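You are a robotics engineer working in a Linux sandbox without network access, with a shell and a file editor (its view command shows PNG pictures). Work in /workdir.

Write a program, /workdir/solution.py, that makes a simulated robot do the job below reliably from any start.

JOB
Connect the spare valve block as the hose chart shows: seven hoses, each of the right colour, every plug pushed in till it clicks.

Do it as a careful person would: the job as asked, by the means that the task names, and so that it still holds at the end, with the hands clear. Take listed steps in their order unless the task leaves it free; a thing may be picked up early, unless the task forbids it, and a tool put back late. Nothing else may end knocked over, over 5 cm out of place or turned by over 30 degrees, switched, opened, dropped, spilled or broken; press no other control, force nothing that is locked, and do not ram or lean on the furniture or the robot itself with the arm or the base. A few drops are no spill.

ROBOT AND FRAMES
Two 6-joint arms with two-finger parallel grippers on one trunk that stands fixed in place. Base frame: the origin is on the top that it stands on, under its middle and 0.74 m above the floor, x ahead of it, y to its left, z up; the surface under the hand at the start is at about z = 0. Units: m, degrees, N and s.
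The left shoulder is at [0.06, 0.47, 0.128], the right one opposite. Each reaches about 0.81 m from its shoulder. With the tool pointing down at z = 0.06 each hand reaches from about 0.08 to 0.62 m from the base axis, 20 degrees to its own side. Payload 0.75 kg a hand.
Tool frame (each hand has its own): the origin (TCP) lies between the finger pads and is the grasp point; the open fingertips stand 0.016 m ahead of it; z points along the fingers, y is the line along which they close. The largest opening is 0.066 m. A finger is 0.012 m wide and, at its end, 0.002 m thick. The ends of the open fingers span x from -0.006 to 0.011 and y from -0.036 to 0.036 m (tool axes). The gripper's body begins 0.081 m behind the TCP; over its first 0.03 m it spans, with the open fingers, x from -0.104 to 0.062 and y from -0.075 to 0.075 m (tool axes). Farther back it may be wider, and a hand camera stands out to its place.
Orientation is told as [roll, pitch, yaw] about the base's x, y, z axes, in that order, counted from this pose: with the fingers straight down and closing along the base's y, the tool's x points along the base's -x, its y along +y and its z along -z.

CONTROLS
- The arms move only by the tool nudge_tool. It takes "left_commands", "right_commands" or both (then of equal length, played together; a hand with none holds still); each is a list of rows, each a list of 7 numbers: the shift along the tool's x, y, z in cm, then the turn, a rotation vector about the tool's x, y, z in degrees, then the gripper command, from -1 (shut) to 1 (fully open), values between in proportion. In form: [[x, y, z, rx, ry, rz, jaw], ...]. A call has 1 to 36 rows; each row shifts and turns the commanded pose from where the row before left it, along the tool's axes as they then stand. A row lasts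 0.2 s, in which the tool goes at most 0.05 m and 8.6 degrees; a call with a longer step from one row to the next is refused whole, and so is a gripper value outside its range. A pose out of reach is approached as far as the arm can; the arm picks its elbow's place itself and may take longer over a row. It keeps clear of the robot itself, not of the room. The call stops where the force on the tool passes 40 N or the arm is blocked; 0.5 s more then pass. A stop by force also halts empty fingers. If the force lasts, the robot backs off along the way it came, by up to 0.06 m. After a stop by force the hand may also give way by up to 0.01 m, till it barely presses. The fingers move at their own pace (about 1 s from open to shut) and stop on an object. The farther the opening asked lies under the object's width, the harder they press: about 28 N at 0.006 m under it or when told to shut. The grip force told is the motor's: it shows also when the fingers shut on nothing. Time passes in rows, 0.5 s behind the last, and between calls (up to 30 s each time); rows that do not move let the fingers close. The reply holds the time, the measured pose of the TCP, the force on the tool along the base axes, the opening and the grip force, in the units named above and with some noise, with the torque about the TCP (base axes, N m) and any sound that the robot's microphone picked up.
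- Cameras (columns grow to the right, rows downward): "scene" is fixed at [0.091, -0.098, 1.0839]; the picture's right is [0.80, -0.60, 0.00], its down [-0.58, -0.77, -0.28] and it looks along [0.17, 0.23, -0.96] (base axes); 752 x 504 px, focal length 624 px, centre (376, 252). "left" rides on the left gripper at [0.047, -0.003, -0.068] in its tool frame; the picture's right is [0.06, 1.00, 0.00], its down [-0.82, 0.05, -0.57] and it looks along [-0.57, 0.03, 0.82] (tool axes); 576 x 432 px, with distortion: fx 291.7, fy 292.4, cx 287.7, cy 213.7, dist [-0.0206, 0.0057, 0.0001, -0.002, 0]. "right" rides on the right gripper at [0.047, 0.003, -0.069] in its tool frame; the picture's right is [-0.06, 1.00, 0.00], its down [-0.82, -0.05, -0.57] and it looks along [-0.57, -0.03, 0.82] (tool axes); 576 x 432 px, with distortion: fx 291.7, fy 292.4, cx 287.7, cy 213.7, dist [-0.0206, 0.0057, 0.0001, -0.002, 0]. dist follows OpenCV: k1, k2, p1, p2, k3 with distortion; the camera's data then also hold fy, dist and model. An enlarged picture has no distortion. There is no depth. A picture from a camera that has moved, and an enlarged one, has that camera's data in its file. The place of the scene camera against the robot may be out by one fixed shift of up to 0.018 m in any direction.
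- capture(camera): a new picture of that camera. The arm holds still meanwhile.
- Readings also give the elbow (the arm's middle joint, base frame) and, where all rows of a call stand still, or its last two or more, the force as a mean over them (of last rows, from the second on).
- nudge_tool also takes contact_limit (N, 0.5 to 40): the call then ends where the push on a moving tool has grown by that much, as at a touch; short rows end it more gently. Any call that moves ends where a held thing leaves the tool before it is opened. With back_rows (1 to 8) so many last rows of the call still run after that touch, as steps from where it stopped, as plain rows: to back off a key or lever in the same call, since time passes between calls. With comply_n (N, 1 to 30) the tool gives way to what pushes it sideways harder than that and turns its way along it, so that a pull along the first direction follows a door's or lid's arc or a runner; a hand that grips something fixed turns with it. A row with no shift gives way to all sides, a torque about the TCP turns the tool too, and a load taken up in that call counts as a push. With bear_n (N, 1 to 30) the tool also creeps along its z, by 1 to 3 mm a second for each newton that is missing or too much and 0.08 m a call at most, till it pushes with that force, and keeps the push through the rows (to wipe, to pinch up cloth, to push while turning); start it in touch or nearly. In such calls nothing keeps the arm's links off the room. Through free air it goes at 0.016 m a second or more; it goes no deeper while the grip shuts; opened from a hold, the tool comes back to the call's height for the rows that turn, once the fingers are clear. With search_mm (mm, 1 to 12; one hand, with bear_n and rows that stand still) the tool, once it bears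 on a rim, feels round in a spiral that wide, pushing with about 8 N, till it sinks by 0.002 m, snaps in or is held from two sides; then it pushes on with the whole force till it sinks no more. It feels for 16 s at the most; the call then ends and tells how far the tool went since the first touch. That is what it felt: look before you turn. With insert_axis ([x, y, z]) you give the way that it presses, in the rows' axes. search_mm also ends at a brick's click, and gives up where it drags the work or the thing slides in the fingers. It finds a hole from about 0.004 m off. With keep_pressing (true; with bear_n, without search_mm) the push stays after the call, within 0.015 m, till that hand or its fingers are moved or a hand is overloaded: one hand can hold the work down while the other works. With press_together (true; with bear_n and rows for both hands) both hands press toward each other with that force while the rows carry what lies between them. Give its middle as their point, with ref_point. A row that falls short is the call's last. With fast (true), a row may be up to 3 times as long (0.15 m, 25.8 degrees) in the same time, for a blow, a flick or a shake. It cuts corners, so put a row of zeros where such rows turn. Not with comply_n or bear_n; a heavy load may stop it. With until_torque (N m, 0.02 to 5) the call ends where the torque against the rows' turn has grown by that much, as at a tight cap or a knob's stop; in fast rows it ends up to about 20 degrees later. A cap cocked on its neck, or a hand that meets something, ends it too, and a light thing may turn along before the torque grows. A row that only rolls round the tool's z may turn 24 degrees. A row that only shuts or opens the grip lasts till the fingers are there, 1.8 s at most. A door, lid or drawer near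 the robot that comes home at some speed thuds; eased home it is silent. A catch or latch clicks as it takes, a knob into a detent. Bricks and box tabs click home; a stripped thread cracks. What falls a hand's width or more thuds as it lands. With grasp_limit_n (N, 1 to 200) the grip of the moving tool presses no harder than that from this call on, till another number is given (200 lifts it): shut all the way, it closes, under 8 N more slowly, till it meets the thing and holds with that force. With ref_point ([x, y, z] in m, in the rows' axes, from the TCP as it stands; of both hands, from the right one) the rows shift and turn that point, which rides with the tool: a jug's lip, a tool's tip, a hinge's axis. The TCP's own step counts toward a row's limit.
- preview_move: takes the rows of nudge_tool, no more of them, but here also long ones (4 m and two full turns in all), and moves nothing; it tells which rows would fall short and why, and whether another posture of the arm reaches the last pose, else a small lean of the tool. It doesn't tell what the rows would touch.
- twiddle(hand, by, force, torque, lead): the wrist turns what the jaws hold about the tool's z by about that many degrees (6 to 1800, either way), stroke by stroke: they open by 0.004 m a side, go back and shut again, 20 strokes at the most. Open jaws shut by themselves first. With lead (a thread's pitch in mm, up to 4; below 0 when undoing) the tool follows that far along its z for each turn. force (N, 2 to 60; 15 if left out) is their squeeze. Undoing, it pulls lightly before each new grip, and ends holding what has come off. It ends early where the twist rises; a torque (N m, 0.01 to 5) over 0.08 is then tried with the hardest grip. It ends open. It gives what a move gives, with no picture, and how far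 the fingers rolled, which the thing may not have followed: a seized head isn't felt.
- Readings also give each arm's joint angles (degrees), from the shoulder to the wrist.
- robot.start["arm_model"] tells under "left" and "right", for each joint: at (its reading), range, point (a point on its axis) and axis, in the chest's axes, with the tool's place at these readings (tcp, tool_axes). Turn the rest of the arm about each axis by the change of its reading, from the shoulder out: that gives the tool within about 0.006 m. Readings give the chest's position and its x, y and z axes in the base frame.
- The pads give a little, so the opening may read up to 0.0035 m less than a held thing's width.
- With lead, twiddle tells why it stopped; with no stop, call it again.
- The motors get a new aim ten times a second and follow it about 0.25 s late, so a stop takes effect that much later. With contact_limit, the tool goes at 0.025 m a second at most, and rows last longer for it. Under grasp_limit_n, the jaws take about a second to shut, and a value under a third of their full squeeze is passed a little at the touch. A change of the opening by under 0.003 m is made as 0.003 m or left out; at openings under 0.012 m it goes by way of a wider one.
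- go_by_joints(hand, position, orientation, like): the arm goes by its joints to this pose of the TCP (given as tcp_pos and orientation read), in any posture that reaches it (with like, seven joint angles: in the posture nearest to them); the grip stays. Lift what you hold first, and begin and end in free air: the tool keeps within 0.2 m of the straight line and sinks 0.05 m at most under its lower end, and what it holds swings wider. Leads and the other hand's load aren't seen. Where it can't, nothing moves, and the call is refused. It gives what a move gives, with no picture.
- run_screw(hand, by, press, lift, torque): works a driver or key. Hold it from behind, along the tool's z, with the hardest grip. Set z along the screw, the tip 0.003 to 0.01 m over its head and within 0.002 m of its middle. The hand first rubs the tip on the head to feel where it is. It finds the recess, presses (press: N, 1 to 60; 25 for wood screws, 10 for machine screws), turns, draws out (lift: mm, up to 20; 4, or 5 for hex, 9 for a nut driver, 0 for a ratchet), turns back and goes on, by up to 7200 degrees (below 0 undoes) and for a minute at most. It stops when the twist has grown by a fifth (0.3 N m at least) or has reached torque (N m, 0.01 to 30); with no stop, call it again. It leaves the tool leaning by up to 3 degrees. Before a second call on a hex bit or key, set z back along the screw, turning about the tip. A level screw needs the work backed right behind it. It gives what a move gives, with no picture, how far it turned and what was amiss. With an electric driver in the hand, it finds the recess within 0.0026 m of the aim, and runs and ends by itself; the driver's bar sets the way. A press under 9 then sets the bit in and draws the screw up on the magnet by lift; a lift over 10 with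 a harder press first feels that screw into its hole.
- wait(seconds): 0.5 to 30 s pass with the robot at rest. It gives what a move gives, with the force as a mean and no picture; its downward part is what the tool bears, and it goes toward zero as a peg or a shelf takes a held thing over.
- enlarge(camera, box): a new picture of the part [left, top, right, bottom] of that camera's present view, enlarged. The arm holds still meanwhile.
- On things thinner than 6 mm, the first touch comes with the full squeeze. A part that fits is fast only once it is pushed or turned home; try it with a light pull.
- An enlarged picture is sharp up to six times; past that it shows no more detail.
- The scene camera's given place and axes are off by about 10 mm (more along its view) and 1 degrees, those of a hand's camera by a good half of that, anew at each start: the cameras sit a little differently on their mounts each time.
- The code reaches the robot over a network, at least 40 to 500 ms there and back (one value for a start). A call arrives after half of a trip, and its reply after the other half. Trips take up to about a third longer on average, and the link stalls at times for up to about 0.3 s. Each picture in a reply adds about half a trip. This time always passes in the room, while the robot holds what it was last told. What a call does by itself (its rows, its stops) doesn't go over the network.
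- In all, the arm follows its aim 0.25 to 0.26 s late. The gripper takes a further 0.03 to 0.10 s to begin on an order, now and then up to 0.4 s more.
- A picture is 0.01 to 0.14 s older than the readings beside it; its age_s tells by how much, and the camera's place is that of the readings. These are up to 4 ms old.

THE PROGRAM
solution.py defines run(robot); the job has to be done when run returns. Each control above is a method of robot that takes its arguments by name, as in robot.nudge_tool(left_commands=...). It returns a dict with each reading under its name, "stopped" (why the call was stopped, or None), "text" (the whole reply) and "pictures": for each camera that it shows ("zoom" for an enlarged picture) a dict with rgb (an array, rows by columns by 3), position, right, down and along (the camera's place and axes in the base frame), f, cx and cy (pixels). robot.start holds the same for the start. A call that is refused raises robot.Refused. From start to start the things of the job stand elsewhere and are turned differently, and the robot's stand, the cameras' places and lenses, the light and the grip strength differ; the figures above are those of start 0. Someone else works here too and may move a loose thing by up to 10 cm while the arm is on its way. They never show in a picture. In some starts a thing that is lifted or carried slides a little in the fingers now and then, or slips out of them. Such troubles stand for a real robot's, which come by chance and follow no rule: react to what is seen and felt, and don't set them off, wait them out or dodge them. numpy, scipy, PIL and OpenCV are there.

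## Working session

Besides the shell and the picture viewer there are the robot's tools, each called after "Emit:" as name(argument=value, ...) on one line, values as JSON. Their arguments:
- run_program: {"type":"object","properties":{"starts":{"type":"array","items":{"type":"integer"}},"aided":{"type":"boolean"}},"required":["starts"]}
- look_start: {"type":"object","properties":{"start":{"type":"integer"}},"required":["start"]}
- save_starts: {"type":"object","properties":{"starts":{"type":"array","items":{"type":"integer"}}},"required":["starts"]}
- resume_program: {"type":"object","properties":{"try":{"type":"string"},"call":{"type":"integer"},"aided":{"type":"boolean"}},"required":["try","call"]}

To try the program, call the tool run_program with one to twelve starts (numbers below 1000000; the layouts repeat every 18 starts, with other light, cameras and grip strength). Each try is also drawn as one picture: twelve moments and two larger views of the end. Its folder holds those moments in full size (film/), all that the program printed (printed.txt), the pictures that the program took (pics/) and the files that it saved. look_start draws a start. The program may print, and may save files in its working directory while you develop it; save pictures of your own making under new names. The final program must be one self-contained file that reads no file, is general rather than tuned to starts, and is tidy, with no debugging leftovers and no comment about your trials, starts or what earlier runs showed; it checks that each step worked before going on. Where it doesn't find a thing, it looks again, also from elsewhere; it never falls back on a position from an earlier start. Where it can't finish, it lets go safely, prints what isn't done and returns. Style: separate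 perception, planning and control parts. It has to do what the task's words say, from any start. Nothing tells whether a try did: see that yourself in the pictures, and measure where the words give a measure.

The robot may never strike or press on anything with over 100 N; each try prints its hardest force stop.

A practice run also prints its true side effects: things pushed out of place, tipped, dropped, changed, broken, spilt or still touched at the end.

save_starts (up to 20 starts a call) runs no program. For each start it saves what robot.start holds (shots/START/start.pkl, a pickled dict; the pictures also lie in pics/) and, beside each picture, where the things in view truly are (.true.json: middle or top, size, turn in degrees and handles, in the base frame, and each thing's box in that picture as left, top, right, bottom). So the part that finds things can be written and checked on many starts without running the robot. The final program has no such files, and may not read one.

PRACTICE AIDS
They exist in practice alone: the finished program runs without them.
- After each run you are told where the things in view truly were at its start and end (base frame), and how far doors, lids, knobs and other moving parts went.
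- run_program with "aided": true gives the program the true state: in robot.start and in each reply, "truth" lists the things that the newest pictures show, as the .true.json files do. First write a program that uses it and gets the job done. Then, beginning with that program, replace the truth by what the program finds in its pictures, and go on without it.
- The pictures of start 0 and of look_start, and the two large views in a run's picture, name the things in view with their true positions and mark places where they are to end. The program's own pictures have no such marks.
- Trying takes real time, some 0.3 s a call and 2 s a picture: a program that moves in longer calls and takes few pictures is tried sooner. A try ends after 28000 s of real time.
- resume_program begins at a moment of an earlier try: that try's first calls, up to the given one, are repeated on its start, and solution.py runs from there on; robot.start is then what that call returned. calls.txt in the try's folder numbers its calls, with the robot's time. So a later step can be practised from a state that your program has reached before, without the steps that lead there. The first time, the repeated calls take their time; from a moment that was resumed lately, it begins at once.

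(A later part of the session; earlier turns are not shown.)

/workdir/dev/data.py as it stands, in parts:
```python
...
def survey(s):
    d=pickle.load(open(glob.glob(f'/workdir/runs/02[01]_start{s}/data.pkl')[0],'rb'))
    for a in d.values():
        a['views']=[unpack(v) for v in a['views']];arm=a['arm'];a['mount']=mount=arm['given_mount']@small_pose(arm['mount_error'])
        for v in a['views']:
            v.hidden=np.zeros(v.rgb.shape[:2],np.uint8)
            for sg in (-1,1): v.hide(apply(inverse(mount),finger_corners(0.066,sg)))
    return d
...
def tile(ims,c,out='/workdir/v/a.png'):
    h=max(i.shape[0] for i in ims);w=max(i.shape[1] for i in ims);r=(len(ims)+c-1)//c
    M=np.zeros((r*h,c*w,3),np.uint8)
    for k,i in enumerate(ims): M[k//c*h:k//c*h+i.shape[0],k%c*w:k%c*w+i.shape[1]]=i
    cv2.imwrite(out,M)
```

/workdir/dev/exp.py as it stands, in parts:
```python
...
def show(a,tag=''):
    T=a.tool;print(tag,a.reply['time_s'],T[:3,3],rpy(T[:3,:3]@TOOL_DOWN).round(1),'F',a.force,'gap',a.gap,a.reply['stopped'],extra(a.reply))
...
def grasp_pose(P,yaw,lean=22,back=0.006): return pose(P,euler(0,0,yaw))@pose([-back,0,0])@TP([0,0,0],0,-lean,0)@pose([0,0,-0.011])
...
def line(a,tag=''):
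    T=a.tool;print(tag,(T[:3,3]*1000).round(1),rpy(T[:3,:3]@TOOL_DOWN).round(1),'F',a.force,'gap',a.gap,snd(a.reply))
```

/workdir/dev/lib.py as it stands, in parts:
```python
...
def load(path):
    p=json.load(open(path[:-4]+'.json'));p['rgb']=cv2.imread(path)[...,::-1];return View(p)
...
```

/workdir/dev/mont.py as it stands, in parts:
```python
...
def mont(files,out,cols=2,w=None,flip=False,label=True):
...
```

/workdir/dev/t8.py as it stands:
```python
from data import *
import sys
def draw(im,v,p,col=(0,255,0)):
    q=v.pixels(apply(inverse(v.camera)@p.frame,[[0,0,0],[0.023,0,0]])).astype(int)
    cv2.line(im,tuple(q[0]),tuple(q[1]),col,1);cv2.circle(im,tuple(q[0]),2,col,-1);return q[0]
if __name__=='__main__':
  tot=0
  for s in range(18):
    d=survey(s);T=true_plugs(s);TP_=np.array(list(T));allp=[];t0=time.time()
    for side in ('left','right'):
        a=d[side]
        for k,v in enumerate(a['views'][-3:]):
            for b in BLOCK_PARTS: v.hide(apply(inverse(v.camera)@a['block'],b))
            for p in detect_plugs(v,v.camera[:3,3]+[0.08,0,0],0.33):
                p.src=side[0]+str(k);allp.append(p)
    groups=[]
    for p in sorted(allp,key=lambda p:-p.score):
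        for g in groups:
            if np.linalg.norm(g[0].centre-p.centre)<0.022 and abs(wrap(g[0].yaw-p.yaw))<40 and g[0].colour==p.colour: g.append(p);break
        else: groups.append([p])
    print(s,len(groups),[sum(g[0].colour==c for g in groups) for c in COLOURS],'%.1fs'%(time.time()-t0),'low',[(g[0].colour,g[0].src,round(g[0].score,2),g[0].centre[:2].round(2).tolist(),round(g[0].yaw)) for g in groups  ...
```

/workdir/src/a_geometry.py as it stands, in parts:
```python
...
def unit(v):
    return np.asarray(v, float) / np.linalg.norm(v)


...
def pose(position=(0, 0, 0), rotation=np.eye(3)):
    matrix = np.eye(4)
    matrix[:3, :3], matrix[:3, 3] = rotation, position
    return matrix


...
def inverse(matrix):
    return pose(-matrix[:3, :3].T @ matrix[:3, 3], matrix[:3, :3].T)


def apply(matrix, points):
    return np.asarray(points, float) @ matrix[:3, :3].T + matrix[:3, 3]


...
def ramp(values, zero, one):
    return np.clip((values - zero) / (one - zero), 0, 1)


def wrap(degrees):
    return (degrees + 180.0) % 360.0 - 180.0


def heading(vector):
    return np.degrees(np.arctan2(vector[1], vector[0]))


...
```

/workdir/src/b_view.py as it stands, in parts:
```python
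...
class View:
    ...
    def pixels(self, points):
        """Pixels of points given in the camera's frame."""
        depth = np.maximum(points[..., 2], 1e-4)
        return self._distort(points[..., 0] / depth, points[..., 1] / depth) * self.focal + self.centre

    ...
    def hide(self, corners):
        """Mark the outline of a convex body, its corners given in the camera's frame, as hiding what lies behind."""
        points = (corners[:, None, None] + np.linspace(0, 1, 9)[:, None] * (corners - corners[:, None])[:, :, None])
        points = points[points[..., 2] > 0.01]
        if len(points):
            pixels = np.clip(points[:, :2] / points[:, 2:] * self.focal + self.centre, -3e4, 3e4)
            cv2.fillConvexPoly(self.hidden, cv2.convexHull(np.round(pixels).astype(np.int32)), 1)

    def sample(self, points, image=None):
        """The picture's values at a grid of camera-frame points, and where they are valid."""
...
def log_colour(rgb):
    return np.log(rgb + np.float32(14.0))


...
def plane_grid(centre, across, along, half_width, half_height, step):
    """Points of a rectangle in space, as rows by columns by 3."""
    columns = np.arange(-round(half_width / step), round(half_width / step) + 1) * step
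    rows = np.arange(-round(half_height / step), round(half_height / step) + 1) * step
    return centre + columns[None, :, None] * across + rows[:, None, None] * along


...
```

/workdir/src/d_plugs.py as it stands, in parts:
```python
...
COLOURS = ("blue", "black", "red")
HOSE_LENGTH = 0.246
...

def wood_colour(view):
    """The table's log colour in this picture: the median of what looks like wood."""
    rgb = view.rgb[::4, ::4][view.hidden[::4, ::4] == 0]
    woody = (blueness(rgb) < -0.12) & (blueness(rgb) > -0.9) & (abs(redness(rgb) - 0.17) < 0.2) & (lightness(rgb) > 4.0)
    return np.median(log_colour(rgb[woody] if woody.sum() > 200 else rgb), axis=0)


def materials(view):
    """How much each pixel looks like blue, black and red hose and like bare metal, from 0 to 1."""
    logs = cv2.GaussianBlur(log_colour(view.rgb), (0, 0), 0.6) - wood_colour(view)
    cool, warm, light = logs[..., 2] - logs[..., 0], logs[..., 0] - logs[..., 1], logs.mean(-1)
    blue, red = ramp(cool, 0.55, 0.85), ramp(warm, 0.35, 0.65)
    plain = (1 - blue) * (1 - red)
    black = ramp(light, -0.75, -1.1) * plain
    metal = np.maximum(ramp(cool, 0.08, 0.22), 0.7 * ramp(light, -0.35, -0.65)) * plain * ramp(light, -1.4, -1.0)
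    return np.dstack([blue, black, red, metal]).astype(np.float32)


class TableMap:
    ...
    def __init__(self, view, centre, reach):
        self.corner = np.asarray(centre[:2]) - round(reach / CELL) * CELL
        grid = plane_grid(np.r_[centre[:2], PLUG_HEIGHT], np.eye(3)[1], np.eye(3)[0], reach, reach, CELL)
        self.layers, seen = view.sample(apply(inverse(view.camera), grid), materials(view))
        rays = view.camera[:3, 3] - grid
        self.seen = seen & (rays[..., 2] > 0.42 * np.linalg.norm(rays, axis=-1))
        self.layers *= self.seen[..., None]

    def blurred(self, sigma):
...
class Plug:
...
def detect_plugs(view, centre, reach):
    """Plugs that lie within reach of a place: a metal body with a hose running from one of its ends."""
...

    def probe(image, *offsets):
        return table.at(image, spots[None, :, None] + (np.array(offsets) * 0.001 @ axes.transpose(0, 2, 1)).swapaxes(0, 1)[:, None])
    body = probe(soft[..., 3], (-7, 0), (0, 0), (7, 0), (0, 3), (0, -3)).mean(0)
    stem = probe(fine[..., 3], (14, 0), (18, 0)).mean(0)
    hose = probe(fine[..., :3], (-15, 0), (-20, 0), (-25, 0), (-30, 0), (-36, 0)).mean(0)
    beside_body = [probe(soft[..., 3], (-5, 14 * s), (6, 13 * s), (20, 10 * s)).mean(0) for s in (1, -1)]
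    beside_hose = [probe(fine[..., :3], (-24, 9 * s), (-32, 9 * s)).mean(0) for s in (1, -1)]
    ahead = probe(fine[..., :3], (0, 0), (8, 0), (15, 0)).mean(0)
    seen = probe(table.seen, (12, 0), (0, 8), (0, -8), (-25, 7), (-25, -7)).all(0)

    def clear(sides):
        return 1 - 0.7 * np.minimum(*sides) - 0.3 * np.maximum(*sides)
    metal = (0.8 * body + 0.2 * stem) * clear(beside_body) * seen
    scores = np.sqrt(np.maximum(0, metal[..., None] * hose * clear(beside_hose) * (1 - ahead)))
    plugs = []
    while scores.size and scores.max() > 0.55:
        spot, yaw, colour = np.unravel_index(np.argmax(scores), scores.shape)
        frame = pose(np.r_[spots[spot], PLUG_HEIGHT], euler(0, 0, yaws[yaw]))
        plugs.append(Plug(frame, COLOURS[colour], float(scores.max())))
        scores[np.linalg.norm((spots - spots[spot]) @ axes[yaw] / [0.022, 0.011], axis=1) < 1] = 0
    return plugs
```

View /workdir/v/a.png

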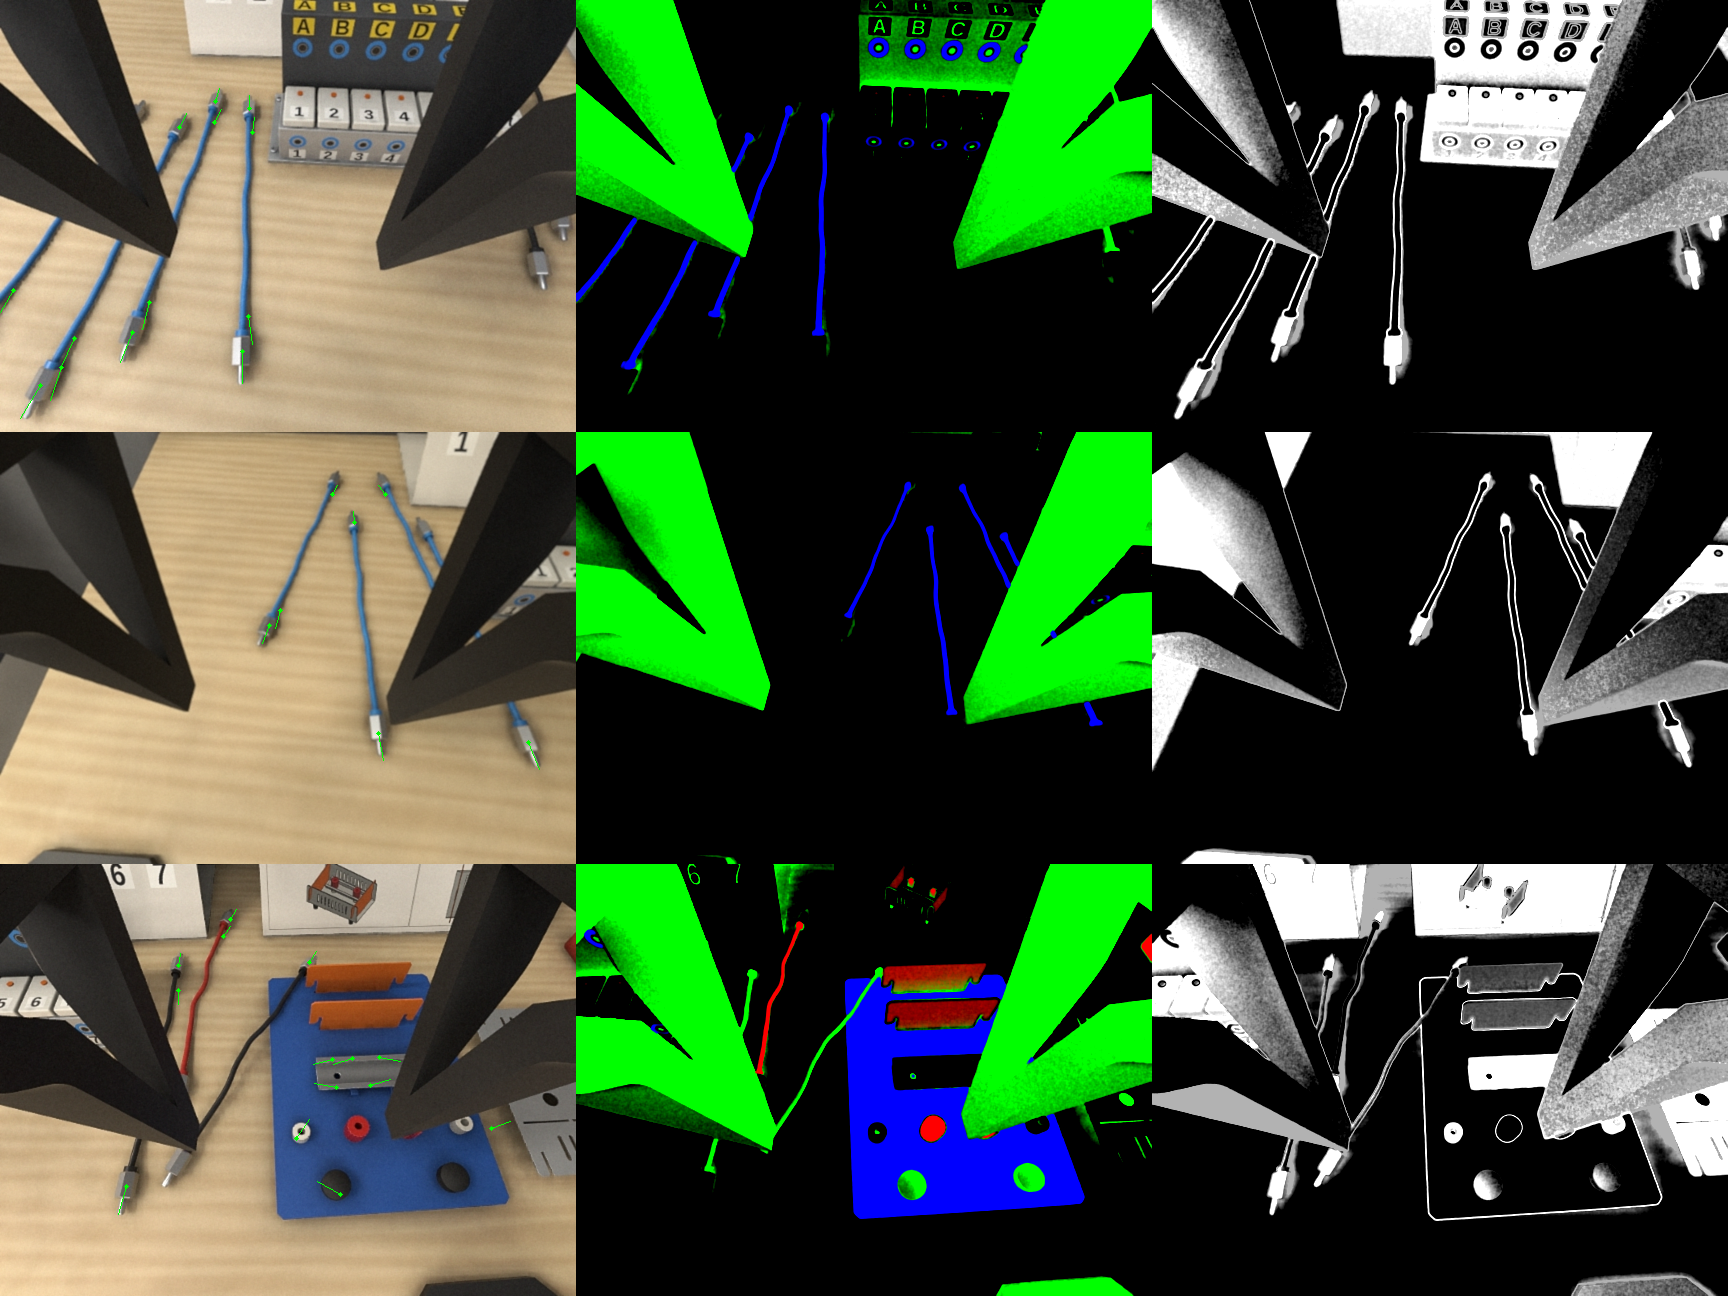

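```bash
cd /workdir && python - <<'E'
s=open('src/d_plugs.py').read()
s=s.replace("metal = np.maximum(ramp(cool, 0.08, 0.22), 0.7 * ramp(light, -0.35, -0.65)) * plain * ramp(light, -1.4, -1.0)",
"metal = np.minimum(1, ramp(cool, 0.06, 0.22) + 0.3 * ramp(light, -0.35, -0.65)) * plain * ramp(light, -1.5, -1.1)")
s=s.replace("""        self.layers *= self.seen[..., None]
""","""        self.layers[..., 3] = cv2.morphologyEx(self.layers[..., 3], cv2.MORPH_OPEN, np.ones((4, 4), np.uint8))
        self.layers *= self.seen[..., None]
""")
s=s.replace("np.ones((4, 4), np.uint8))","disc(2))")
s=s.replace("""def wood_colour(view):""","""def disc(radius):
    return cv2.getStructuringElement(cv2.MORPH_ELLIPSE, (2 * radius + 1, 2 * radius + 1))


def wood_colour(view):""")
s=s.replace("ahead = probe(fine[..., :3], (0, 0), (8, 0), (15, 0)).mean(0)","ahead = probe(cv2.dilate(fine[..., :3], disc(5)), (2, 0), (8, 0), (14, 0)).mean(0)")
s=s.replace("return 1 - 0.7 * np.minimum(*sides) - 0.3 * np.maximum(*sides)","return 1 - 0.55 * np.minimum(*sides) - 0.45 * np.maximum(*sides)")
s=s.replace("(1 - ahead)","(1 - 0.7 * ahead)")
open('src/d_plugs.py','w').write(s)
E
cd dev; python t8.py
```

```text
0 17 [10, 5, 2] 0.8s low [('blue', 'r2', 0.63, [0.36, -0.42], -112), ('black', 'r1', 0.62, [0.6, -0.14], 172), ('blue', 'r2', 0.57, [0.36, -0.39], 105)]
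1 17 [11, 4, 2] 0.7s low [('blue', 'r1', 0.67, [0.29, -0.5], 142), ('blue', 'r0', 0.6, [0.34, -0.43], -68), ('blue', 'l2', 0.56, [0.75, 0.08], 158)]
2 20 [12, 5, 3] 0.6s low [('red', 'r0', 0.65, [0.26, -0.19], 0), ('blue', 'l2', 0.61, [0.76, 0.08], 158), ('blue', 'l2', 0.6, [0.8, 0.06], -38), ('blue', 'r2', 0.57, [0.36, -0.44], -105), ('blue', 'l1', 0.55, [0.48, 0.23], 180), ('black', 'r2', 0.55, [0.6, -0.22], 172)]
3 17 [11, 4, 2] 0.8s low [('blue', 'r2', 0.66, [0.35, -0.37], -90), ('blue', 'r0', 0.6, [0.34, -0.46], -68), ('blue', 'r0', 0.57, [0.24, -0.38], 53)]
4 15 [9, 4, 2] 0.8s low [('blue', 'r1', 0.58, [0.29, -0.54], -75), ('black', 'l2', 0.56, [0.5, 0.54], 0)]
5 17 [11, 4, 2] 0.9s low [('blue', 'r1', 0.61, [0.28, -0.45], -68), ('blue', 'r0', 0.57, [0.31, -0.43], -112), ('blue', 'r1', 0.57, [0.15, -0.43], 112), ('blue', 'r1', 0.57, [0.32, -0.3], 158), ('blue', 'r0', 0.57, [0.31, -0.39], 112), ('black', 'r1', 0.55, [0.53, -0.21], 165)]
6 19 [12, 5, 2] 0.8s low [('black', 'l2', 0.63, [0.46, 0.56], -150), ('blue', 'r1', 0.61, [0.24, -0.55], -75), ('blue', 'r1', 0.58, [0.16, -0.44], -120), ('black', 'r0', 0.58, [0.51, -0.28], 180), ('blue', 'l2', 0.56, [0.69, 0.12], -165)]
7 18 [10, 6, 2] 0.8s low [('blue', 'r0', 0.64, [0.3, -0.4], -75), ('black', 'r2', 0.6, [0.66, -0.13], -158), ('blue', 'l2', 0.56, [0.78, 0.16], 172), ('black', 'r1', 0.55, [0.16, -0.43], 82)]
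8 25 [14, 7, 4] 0.8s low [('black', 'r0', 0.72, [0.51, -0.16], 7), ('blue', 'l2', 0.7, [0.78, 0.09], -15), ('red', 'r2', 0.65, [0.69, -0.44], -30), ('blue', 'r2', 0.63, [0.36, -0.38], 112), ('blue', 'r0', 0.6, [0.3, -0.36], 120), ('black', 'r1', 0.6, [0.6, -0.16], 172), ('black', 'r2', 0.58, [0.77, -0.1], 172), ('blue', 'r2', 0.58, [0.36, -0.41], -112), ('blue', 'r2', 0.57, [0.35, -0.46], 82), ('red', 'r0', 0.57, [0.35, -0.2], -173), ('black', 'r2', 0.57, [0.76, -0.11], 38), ('blue', 'r0', 0.55, [0.24, -0.38], 53)]
9 16 [8, 6, 2] 0.8s low [('black', 'r1', 0.69, [0.33, -0.62], -53), ('blue', 'l1', 0.64, [0.27, 0.24], -173), ('black', 'r2', 0.58, [0.58, -0.24], 165)]
10 15 [8, 5, 2] 0.8s low [('black', 'r0', 0.71, [0.18, -0.18], 158), ('black', 'l2', 0.58, [0.47, 0.56], -150)]
11 20 [10, 5, 5] 0.8s low [('black', 'r2', 0.71, [0.61, -0.26], -8), ('blue', 'r0', 0.62, [0.29, -0.36], 120), ('black', 'r1', 0.59, [0.32, -0.62], -53), ('red', 'r2', 0.57, [0.8, -0.08], 53), ('blue', 'r1', 0.55, [0.28, -0.49], -75), ('red', 'r2', 0.55, [0.68, -0.44], -53)]
12 15 [9, 3, 3] 0.8s low [('red', 'r2', 0.66, [0.68, -0.47], -22), ('blue', 'r0', 0.58, [0.25, -0.39], 142)]
13 16 [9, 5, 2] 0.8s low [('blue', 'l0', 0.62, [0.36, 0.21], 22), ('black', 'l2', 0.6, [0.48, 0.57], -150)]
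14 14 [8, 4, 2] 0.8s low []
15 16 [10, 4, 2] 0.7s low [('blue', 'l1', 0.6, [0.39, 0.28], 22), ('blue', 'r2', 0.57, [0.41, -0.31], 158)]
16 17 [10, 4, 3] 0.7s low [('red', 'r2', 0.59, [0.8, -0.04], 60), ('blue', 'r0', 0.58, [0.28, -0.35], 105), ('blue', 'r0', 0.58, [0.22, -0.38], 53), ('blue', 'l0', 0.56, [0.15, 0.33], 158)]
17 17 [10, 5, 2] 0.6s low [('black', 'l1', 0.66, [0.15, 0.47], 90), ('blue', 'r0', 0.57, [0.23, -0.38], -60)]
```

```bash
cd /workdir && cat > src/e_fit.py <<'E'
# ----------------------------------------------------------------------------
# Perception: a plug's exact pose, from its edges in a close picture
# ----------------------------------------------------------------------------

HEX_HALF, HEX_FLAT = 0.011, 0.007
STEM_TIP, STEM_RADIUS = 0.023, 0.003
COLLAR_END, COLLAR_RADIUS = -0.017, 0.006
HOSE_RADIUS = 0.0035
EDGE_BINS = 12


def round_x(x, radius, angles):
    return np.stack(np.broadcast_arrays(x, radius * np.cos(angles), radius * np.sin(angles)), -1)


def inside_plug(points):
    x, radius = points[..., 0], np.hypot(points[..., 1], points[..., 2])
    flats = np.abs(points @ round_x(0.0, 1.0, np.radians([0, 60, 120])).T).max(-1)
    stem = np.hypot(radius, np.maximum(x - STEM_TIP + STEM_RADIUS, 0)) < STEM_RADIUS
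    rear = radius < np.where(x > COLLAR_END, COLLAR_RADIUS, HOSE_RADIUS)
    return np.where(x > HEX_HALF, stem, np.where(x > -HEX_HALF, flats < HEX_FLAT, rear))


def plug_edges(eye):
    """Points and tangents of the edges and outlines that show from a place in the plug's frame."""
    lines = []
    corners = [round_x(x, HEX_FLAT / np.cos(np.pi / 6), np.radians(np.arange(30, 391, 60))) for x in (-HEX_HALF, HEX_HALF)]
    for k in range(6):
        lines += [np.linspace(corners[0][k], corners[1][k], 7)] + [np.linspace(c[k], c[k + 1], 4) for c in corners]
    lines += [round_x(x, COLLAR_RADIUS, np.linspace(0, 2 * np.pi, 19)) for x in (COLLAR_END, -HEX_HALF)]
    toward, distance = np.arctan2(eye[2], eye[1]), np.hypot(eye[1], eye[2])
    for start, end, radius in ((HEX_HALF, STEM_TIP - STEM_RADIUS, STEM_RADIUS), (COLLAR_END, -HEX_HALF, COLLAR_RADIUS),
                               (COLLAR_END - 0.008, COLLAR_END, HOSE_RADIUS)):
        lines += [round_x(np.linspace(start, end, 4), radius, toward + side * np.arccos(radius / distance)) for side in (-1, 1)]
    cap = np.array([STEM_TIP - STEM_RADIUS, 0, 0])
    across = unit(np.cross(eye - cap, [1, 0, 0]))
    angles = np.linspace(0, np.pi, 8)[:, None]
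    lines.append(cap + STEM_RADIUS * (np.cos(angles) * across + np.sin(angles) * unit(np.cross(across, eye - cap))))
    points = np.vstack([(line[1:] + line[:-1]) / 2 for line in lines])
    tangents = np.vstack([line[1:] - line[:-1] for line in lines])
    rays = (eye - points) / np.linalg.norm(eye - points, axis=1)[:, None]
    shown = ~inside_plug(points[:, None] * [1, 1.03, 1.03] + rays[:, None] * np.arange(0.001, 0.04, 0.001)[:, None]).any(1)
    return points[shown], tangents[shown]


class EdgeMap:
    """Edge strength by direction around a point, resampled to a fixed number of cells to the millimetre."""

    STEP, HALF = 0.00016, 0.036

    def __init__(self, view, centre):
        along = unit(centre)
        right = unit(np.cross([0, 1, 0], along))
        self.axes, self.distance = np.array([right, np.cross(along, right), along]), np.linalg.norm(centre)
        grid = plane_grid(centre, *self.axes[:2], self.HALF, self.HALF, self.STEP)
        logs = cv2.GaussianBlur(log_colour(view.sample(grid)[0]), (0, 0), 1.3)
        dx, dy = (cv2.Sobel(logs, cv2.CV_32F, *order, scale=0.125) for order in ((1, 0), (0, 1)))
        xx, xy, yy = (dx * dx).mean(-1), (dx * dy).mean(-1), (dy * dy).mean(-1)
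        angle, strength = 0.5 * np.arctan2(2 * xy, xx - yy), np.sqrt(xx + yy)
        floor = 3 * np.median(strength) + 0.004
        strength /= floor + cv2.dilate(strength, disc(3))
        self.maps = [strength ** 2 * np.abs(np.cos(angle - np.pi * k / EDGE_BINS)) ** 12 for k in range(EDGE_BINS)]

    def blurred(self, sigma):
        return np.array([cv2.GaussianBlur(m, (0, 0), sigma / self.STEP) for m in self.maps])

    def cells(self, points):
        points = points @ self.axes.T
        return (points[..., :2] / points[..., 2:] * self.distance + self.HALF) / self.STEP


def fit_plug(view, guess, spread, rolls=(0.0, 30.0)):
    """The plug's pose in the camera near the guess, and how well its edges match, from 0 to 1."""
    edges = EdgeMap(view, guess[:3, 3])
    random = np.random.default_rng(0)
    stages = [edges.blurred(sigma) for sigma in (0.0008, 0.0004, 0.0002, 0.0001)]
    best = (-1.0, guess, 0.0)
    for roll in np.radians(rolls):
        mean, covariance = np.zeros(6), np.diag(spread ** 2)

        def placed(six):
            rotation = Rotation.from_rotvec(six[..., 3:] * [0, 1, 1]) * Rotation.from_rotvec((six[..., 3:4] + roll) * [1, 0, 0])
            return guess[:3, :3] @ rotation.as_matrix(), apply(guess, six[..., :3])
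        for maps, count in zip(stages, (3000, 1000, 500, 500)):
            rotation, centre = placed(mean)
            points, tangents = plug_edges(-centre @ rotation)
            run = edges.cells((points + tangents) @ rotation.T + centre) - edges.cells(points @ rotation.T + centre)
            bins = np.rint(np.arctan2(run[:, 0], -run[:, 1]) / np.pi * EDGE_BINS).astype(int) % EDGE_BINS
            for _ in range(5):
                sixes = random.multivariate_normal(mean, covariance, count)
                rotations, centres = placed(sixes)
                cells = edges.cells(points @ rotations.transpose(0, 2, 1) + centres[:, None])
                cells = np.clip(np.rint(cells).astype(int), 0, maps.shape[1] - 1)
                match = maps[bins, cells[..., 1], cells[..., 0]].mean(1)
                scores = match * np.exp(-0.02 * ((sixes / spread) ** 2).sum(1))
                elite = sixes[np.argsort(-scores)[:count // 12]]
                mean, covariance = elite.mean(0), 1.4 * np.cov(elite.T) + 1e-4 * np.diag(spread ** 2)
        if scores.max() > best[0]:
            rotation, centre = placed(mean)
            best = (scores.max(), pose(centre, rotation), float(match.max()))
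    return best[1:]


E
cd dev; cat >> data.py <<'E'
def drawplug(im,v,P,col=(0,255,0),k=1):
    pts,tan=plug_edges(inverse(P)[:3,3])
    for p,t in zip(pts,tan):
        q=((v.pixels(apply(P,[p-t*.3,p+t*.3]))+.5)*k-.5)*8
        cv2.line(im,tuple(q[0].astype(int)),tuple(q[1].astype(int)),col,1,cv2.LINE_AA,3)
    return im
E
cat > t7.py <<'E'
from data import *
ims=[]
mount=pose([0.047,-0.003,-0.0686],np.array([[0.06,1,0],[-0.82,0.05,-0.57],[-0.57,0.03,0.82]]).T);mount[:3,:3]=Rotation.from_matrix(mount[:3,:3]).as_matrix()
G=inverse(mount)@inverse(grasp_pose([0,0,0],0,22,0.004))
for f in ['009_start14/pics/025_left','009_start14/pics/028_zoom','018_start14/pics/092_zoom','018_start14/pics/107_zoom']:
    v=load('/workdir/runs/'+f+'.png');t=time.time()
    P,q=fit_plug(v,G,np.r_[0.004,0.002,0.003,np.radians([8,7,3])])
    D=inverse(G)@P;print(f,q,D[:3,3]*1000,rpy(D[:3,:3]),time.time()-t,v.focal)
    k=1.5 if 'zoom' in f else 5
    im=cv2.resize(bgr(np.clip((v.rgb/255)**.6*255,0,255)),None,fx=k,fy=k,interpolation=cv2.INTER_CUBIC);drawplug(im,v,P,k=k)
    c=(v.pixels(P[:3,3])*k).astype(int);ims.append(im[max(0,c[1]-330):c[1]+270,c[0]-200:c[0]+200])
mont(ims,'/workdir/v/a.png',4,flip=True)
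E
python t7.py
```

```text
009_start14/pics/025_left 0.30411821603775024 [ 2.4401 -3.4861 -5.0856] [-0.2708  2.757  -0.261 ] 0.36094021797180176 [291.7 292.4]
009_start14/pics/028_zoom 0.30339711904525757 [ 1.6663 -2.007  -5.2232] [-0.348   2.7456  0.5006] 0.32933855056762695 [790.9 790.9]
018_start14/pics/092_zoom 0.2840694487094879 [-0.2241 -2.0005 -5.5648] [0.9144 2.3899 0.0537] 0.3268458843231201 [791.7 791.7]
018_start14/pics/107_zoom 0.24180537462234497 [ 0.704  -1.9278 -6.2133] [ 2.3276  1.7341 -0.3211] 0.31764721870422363 [791.7 791.7]
```

View /workdir/v/a.png

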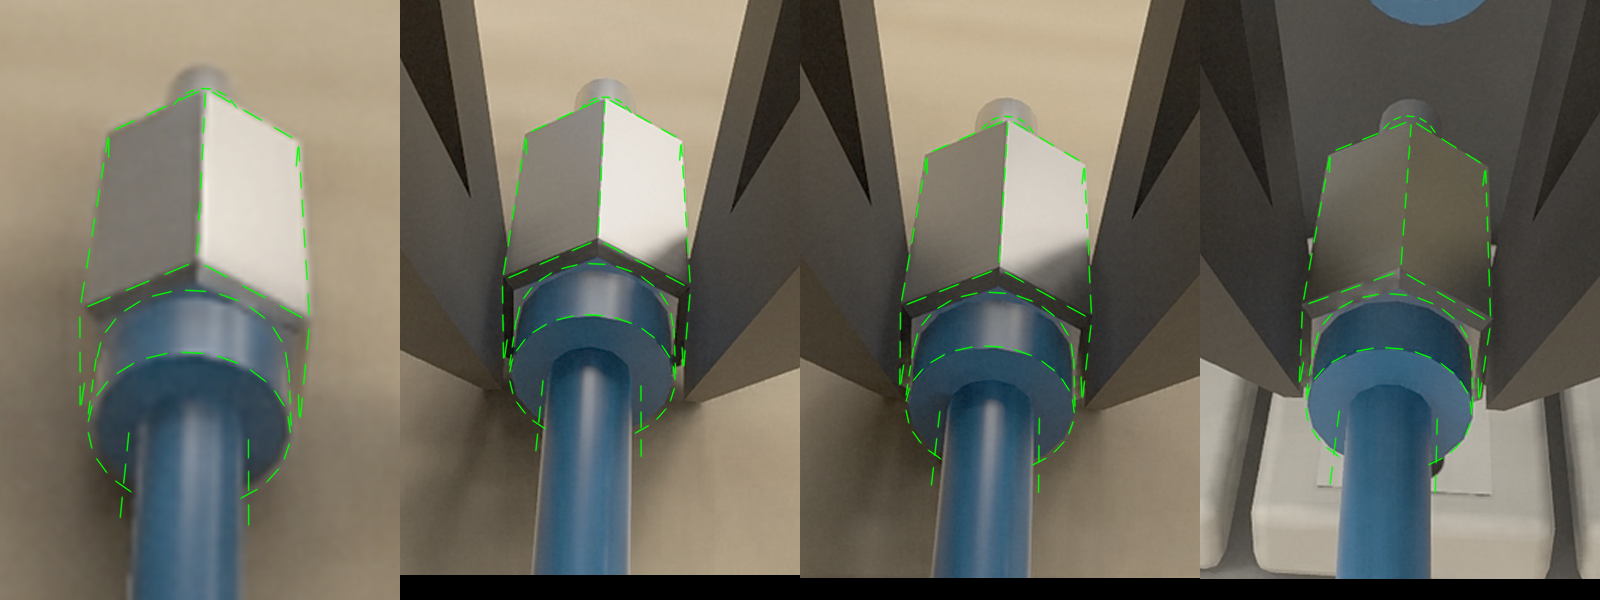

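```bash
cd /workdir && cat > src/f_trace.py <<'E'
# ----------------------------------------------------------------------------
# Perception: following hoses across several pictures
# ----------------------------------------------------------------------------

TRACE_STEPS = 30
UNSEEN = 0.45


class Survey:
    """Several pictures of the table, with the plugs that they show."""

    def __init__(self, block):
        self.block, self.views, self.plugs = block, [], []

    def add(self, view, reach=0.33):
        for part in BLOCK_PARTS:
            view.hide(apply(inverse(view.camera) @ self.block, part))
        view.materials = materials(view)
        self.views.append(view)
        found = detect_plugs(view, view.camera[:3, 3] + 0.08 * unit(view.camera[:3, 2] * [1, 1, 0]), reach)
        merged = []
        for plug in sorted(self.plugs + found, key=lambda p: -p.score):
            if not any(np.linalg.norm(apply(inverse(other.frame), plug.centre) / [0.024, 0.012, 1]) < 1 for other in merged):
                merged.append(plug)
        self.plugs = merged

    def ridge(self, points, across, colour):
        """How much a hose of this colour seems to pass through each point, by the views that see it."""
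        probes = points + np.array([0, -0.008, 0.008])[:, None, None] * across
        total, weights, best = 0.0, 0.0, 0.0
        for view in self.views:
            values, seen = view.sample(apply(inverse(view.camera), probes), view.materials)
            values, seen = values[..., COLOURS.index(colour)], seen.all(0)
            ridge = np.maximum(values[0] - 0.35 * values[1:].sum(0), 0) * seen
            weight = seen / np.linalg.norm(points - view.camera[:3, 3], axis=1) ** 4
            total, weights, best = total + ridge * weight, weights + weight, np.maximum(best, ridge)
        return np.where(weights > 0, (best + total / np.maximum(weights, 1e-9)) / 2, UNSEEN)

    def trace(self, frame, colour, beam=600):
        """Likely courses of the hose that leaves a plug in this pose: their points, last headings and scores."""
        step, turns = HOSE_LENGTH / TRACE_STEPS, np.radians([-30, -18, -9, 0, 9, 18, 30])
        paths = apply(frame, [[[COLLAR_END, 0, 0]]])
        headings, scores = np.radians([heading(-frame[:3, 0])]), np.zeros(1)
        for k in range(TRACE_STEPS):
            parents = np.repeat(np.arange(len(scores)), len(turns))
            bends = np.tile(turns, len(scores))
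            headings = headings[parents] + bends
            along = np.c_[np.cos(headings), np.sin(headings), np.zeros(len(headings))]
            points = paths[parents, -1] + step * along
            points[:, 2] = HOSE_RADIUS + (frame[2, 3] - HOSE_RADIUS) * (1 + np.cos(np.pi * min(1, k * step / 0.15))) / 2
            scores = scores[parents] + self.ridge(points, np.cross(UP, along), colour) - 2.5 * bends ** 2
            order = np.argsort(-scores)
            cells = np.c_[points[order, :2] / 0.003, headings[order] / 0.3].round().astype(int) @ [1000003, 1009, 1]
            keep = order[np.sort(np.unique(cells, return_index=True)[1])[:beam]]
            paths = np.concatenate([paths[parents[keep]], points[keep, None]], 1)
            headings, scores = headings[keep], scores[keep]
        return paths, np.degrees(headings), scores / TRACE_STEPS


def link(courses, plug):
    """The best of these courses that ends in the plug's collar, and its score."""
    paths, headings, scores = courses
    miss = apply(inverse(plug.frame), paths[:, -1]) - [COLLAR_END, 0, 0]
    penalty = (miss[:, 0] / 0.05) ** 2 + (miss[:, 1] / 0.025) ** 2 + (wrap(headings - plug.yaw) / 120) ** 2
    best = np.argmax(scores - penalty)
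    return paths[best], float((scores - penalty)[best])


E
sed -i 's/HOSE_RADIUS = 0.0035/HOSE_RADIUS = 0.003/' src/e_fit.py
sed -i 's/view.sample(apply(inverse(view.camera), grid), materials(view))/view.sample(apply(inverse(view.camera), grid), view.materials)/' src/d_plugs.py
cd dev; cat > t9.py <<'E'
from data import *
K=520
def px(p): return (int((0.48-p[1])*K),int((0.68-p[0])*K))
CO={'blue':(255,120,0),'black':(0,0,0),'red':(0,0,255)}
ims=[]
for s in range(18):
    d=survey(s);im=np.full((int(.72*K),int(.92*K),3),235,np.uint8);t0=time.time();rej=[];ok=[]
    cv2.circle(im,px([0,0]),int(.05*K),(99,99,99),-1);cv2.putText(im,str(s),(5,20),0,.7,(0,0,0))
    for side in ('left','right'):
        a=d[side];S=Survey(a['block'])
        for v in a['views'][-3:]: S.add(v)
        if side=='left': cv2.fillConvexPoly(im,cv2.convexHull(np.array([px(p) for p in apply(a['block'],BLOCK_PARTS[0])])),(170,170,170))
        for p in S.plugs:
            if (p.colour=='blue')!=(side=='left') and p.score>0.72: continue
            c=S.trace(p.frame,p.colour);L=[link(c,o) for o in S.plugs if o is not p and o.colour==p.colour]
            b=max(L,key=lambda x:x[1]) if L else (c[0][0],-9)
            if b[1]>0.5:
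                ok.append(b[1]);cv2.polylines(im,[np.array([px(q) for q in b[0]])],False,CO[p.colour],1,cv2.LINE_AA);cv2.line(im,px(apply(p.frame,[-.011,0,0])),px(apply(p.frame,[.02,0,0])),(0,150,0),3)
            elif p.score>0.7 or c[2][0]>0.6: rej.append((p.colour,round(p.score,2),round(c[2][0],2),round(b[1],2),p.centre[:2].round(2).tolist()))
    print(s,len(ok),round(min(ok),2),rej,'%.1f'%(time.time()-t0));ims.append(im)
tile(ims[:16],4);tile(ims[16:],2,'/workdir/v/b.png')
E
python t9.py
```

```text
0 14 0.64 [('black', 0.62, np.float64(0.6), -22.59, [0.6, -0.14])] 2.1
1 14 0.87 [('blue', 0.57, np.float64(0.63), -109.95, [0.75, 0.08]), ('blue', 0.66, np.float64(0.64), -7.17, [0.29, -0.5])] 2.1
2 14 0.8 [('blue', 0.6, np.float64(0.77), -182.26, [0.76, 0.08])] 1.9
3 14 0.9 [] 1.8
4 12 0.84 [('black', 0.87, np.float64(0.8), -1.19, [0.2, -0.24])] 1.7
5 8 0.88 [('blue', 0.92, np.float64(0.99), -0.26, [0.41, 0.31]), ('blue', 0.89, np.float64(0.96), -6.19, [0.4, 0.21]), ('black', 0.87, np.float64(0.94), -3.77, [0.36, -0.33])] 1.9
6 12 0.79 [('blue', 0.72, np.float64(0.48), -28.25, [0.77, 0.08]), ('blue', 0.6, np.float64(0.88), -10.09, [0.68, 0.12]), ('black', 0.72, np.float64(0.54), -12.71, [0.25, -0.25])] 2.2
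7 14 0.95 [('blue', 0.58, np.float64(0.85), -95.04, [0.78, 0.16])] 2.2
8 15 0.5 [('black', 0.8, np.float64(0.83), -2.44, [0.59, -0.21]), ('black', 0.6, np.float64(0.63), -1.32, [0.59, -0.16]), ('black', 0.57, np.float64(0.62), -77.08, [0.77, -0.1])] 2.6
9 14 0.86 [] 2.0
10 14 0.83 [] 1.8
11 14 0.83 [('red', 0.72, np.float64(0.52), -285.4, [0.78, -0.08])] 1.7
12 12 0.92 [('black', 0.91, np.float64(0.92), 0.35, [0.53, -0.18])] 1.7
13 14 0.94 [] 2.0
14 14 0.82 [] 1.8
15 14 0.78 [] 1.9
16 12 0.87 [('red', 0.86, np.float64(0.96), -180.18, [0.42, -0.27]), ('red', 0.79, np.float64(0.51), -269.42, [0.78, -0.05])] 1.9
17 14 0.87 [] 1.7
```

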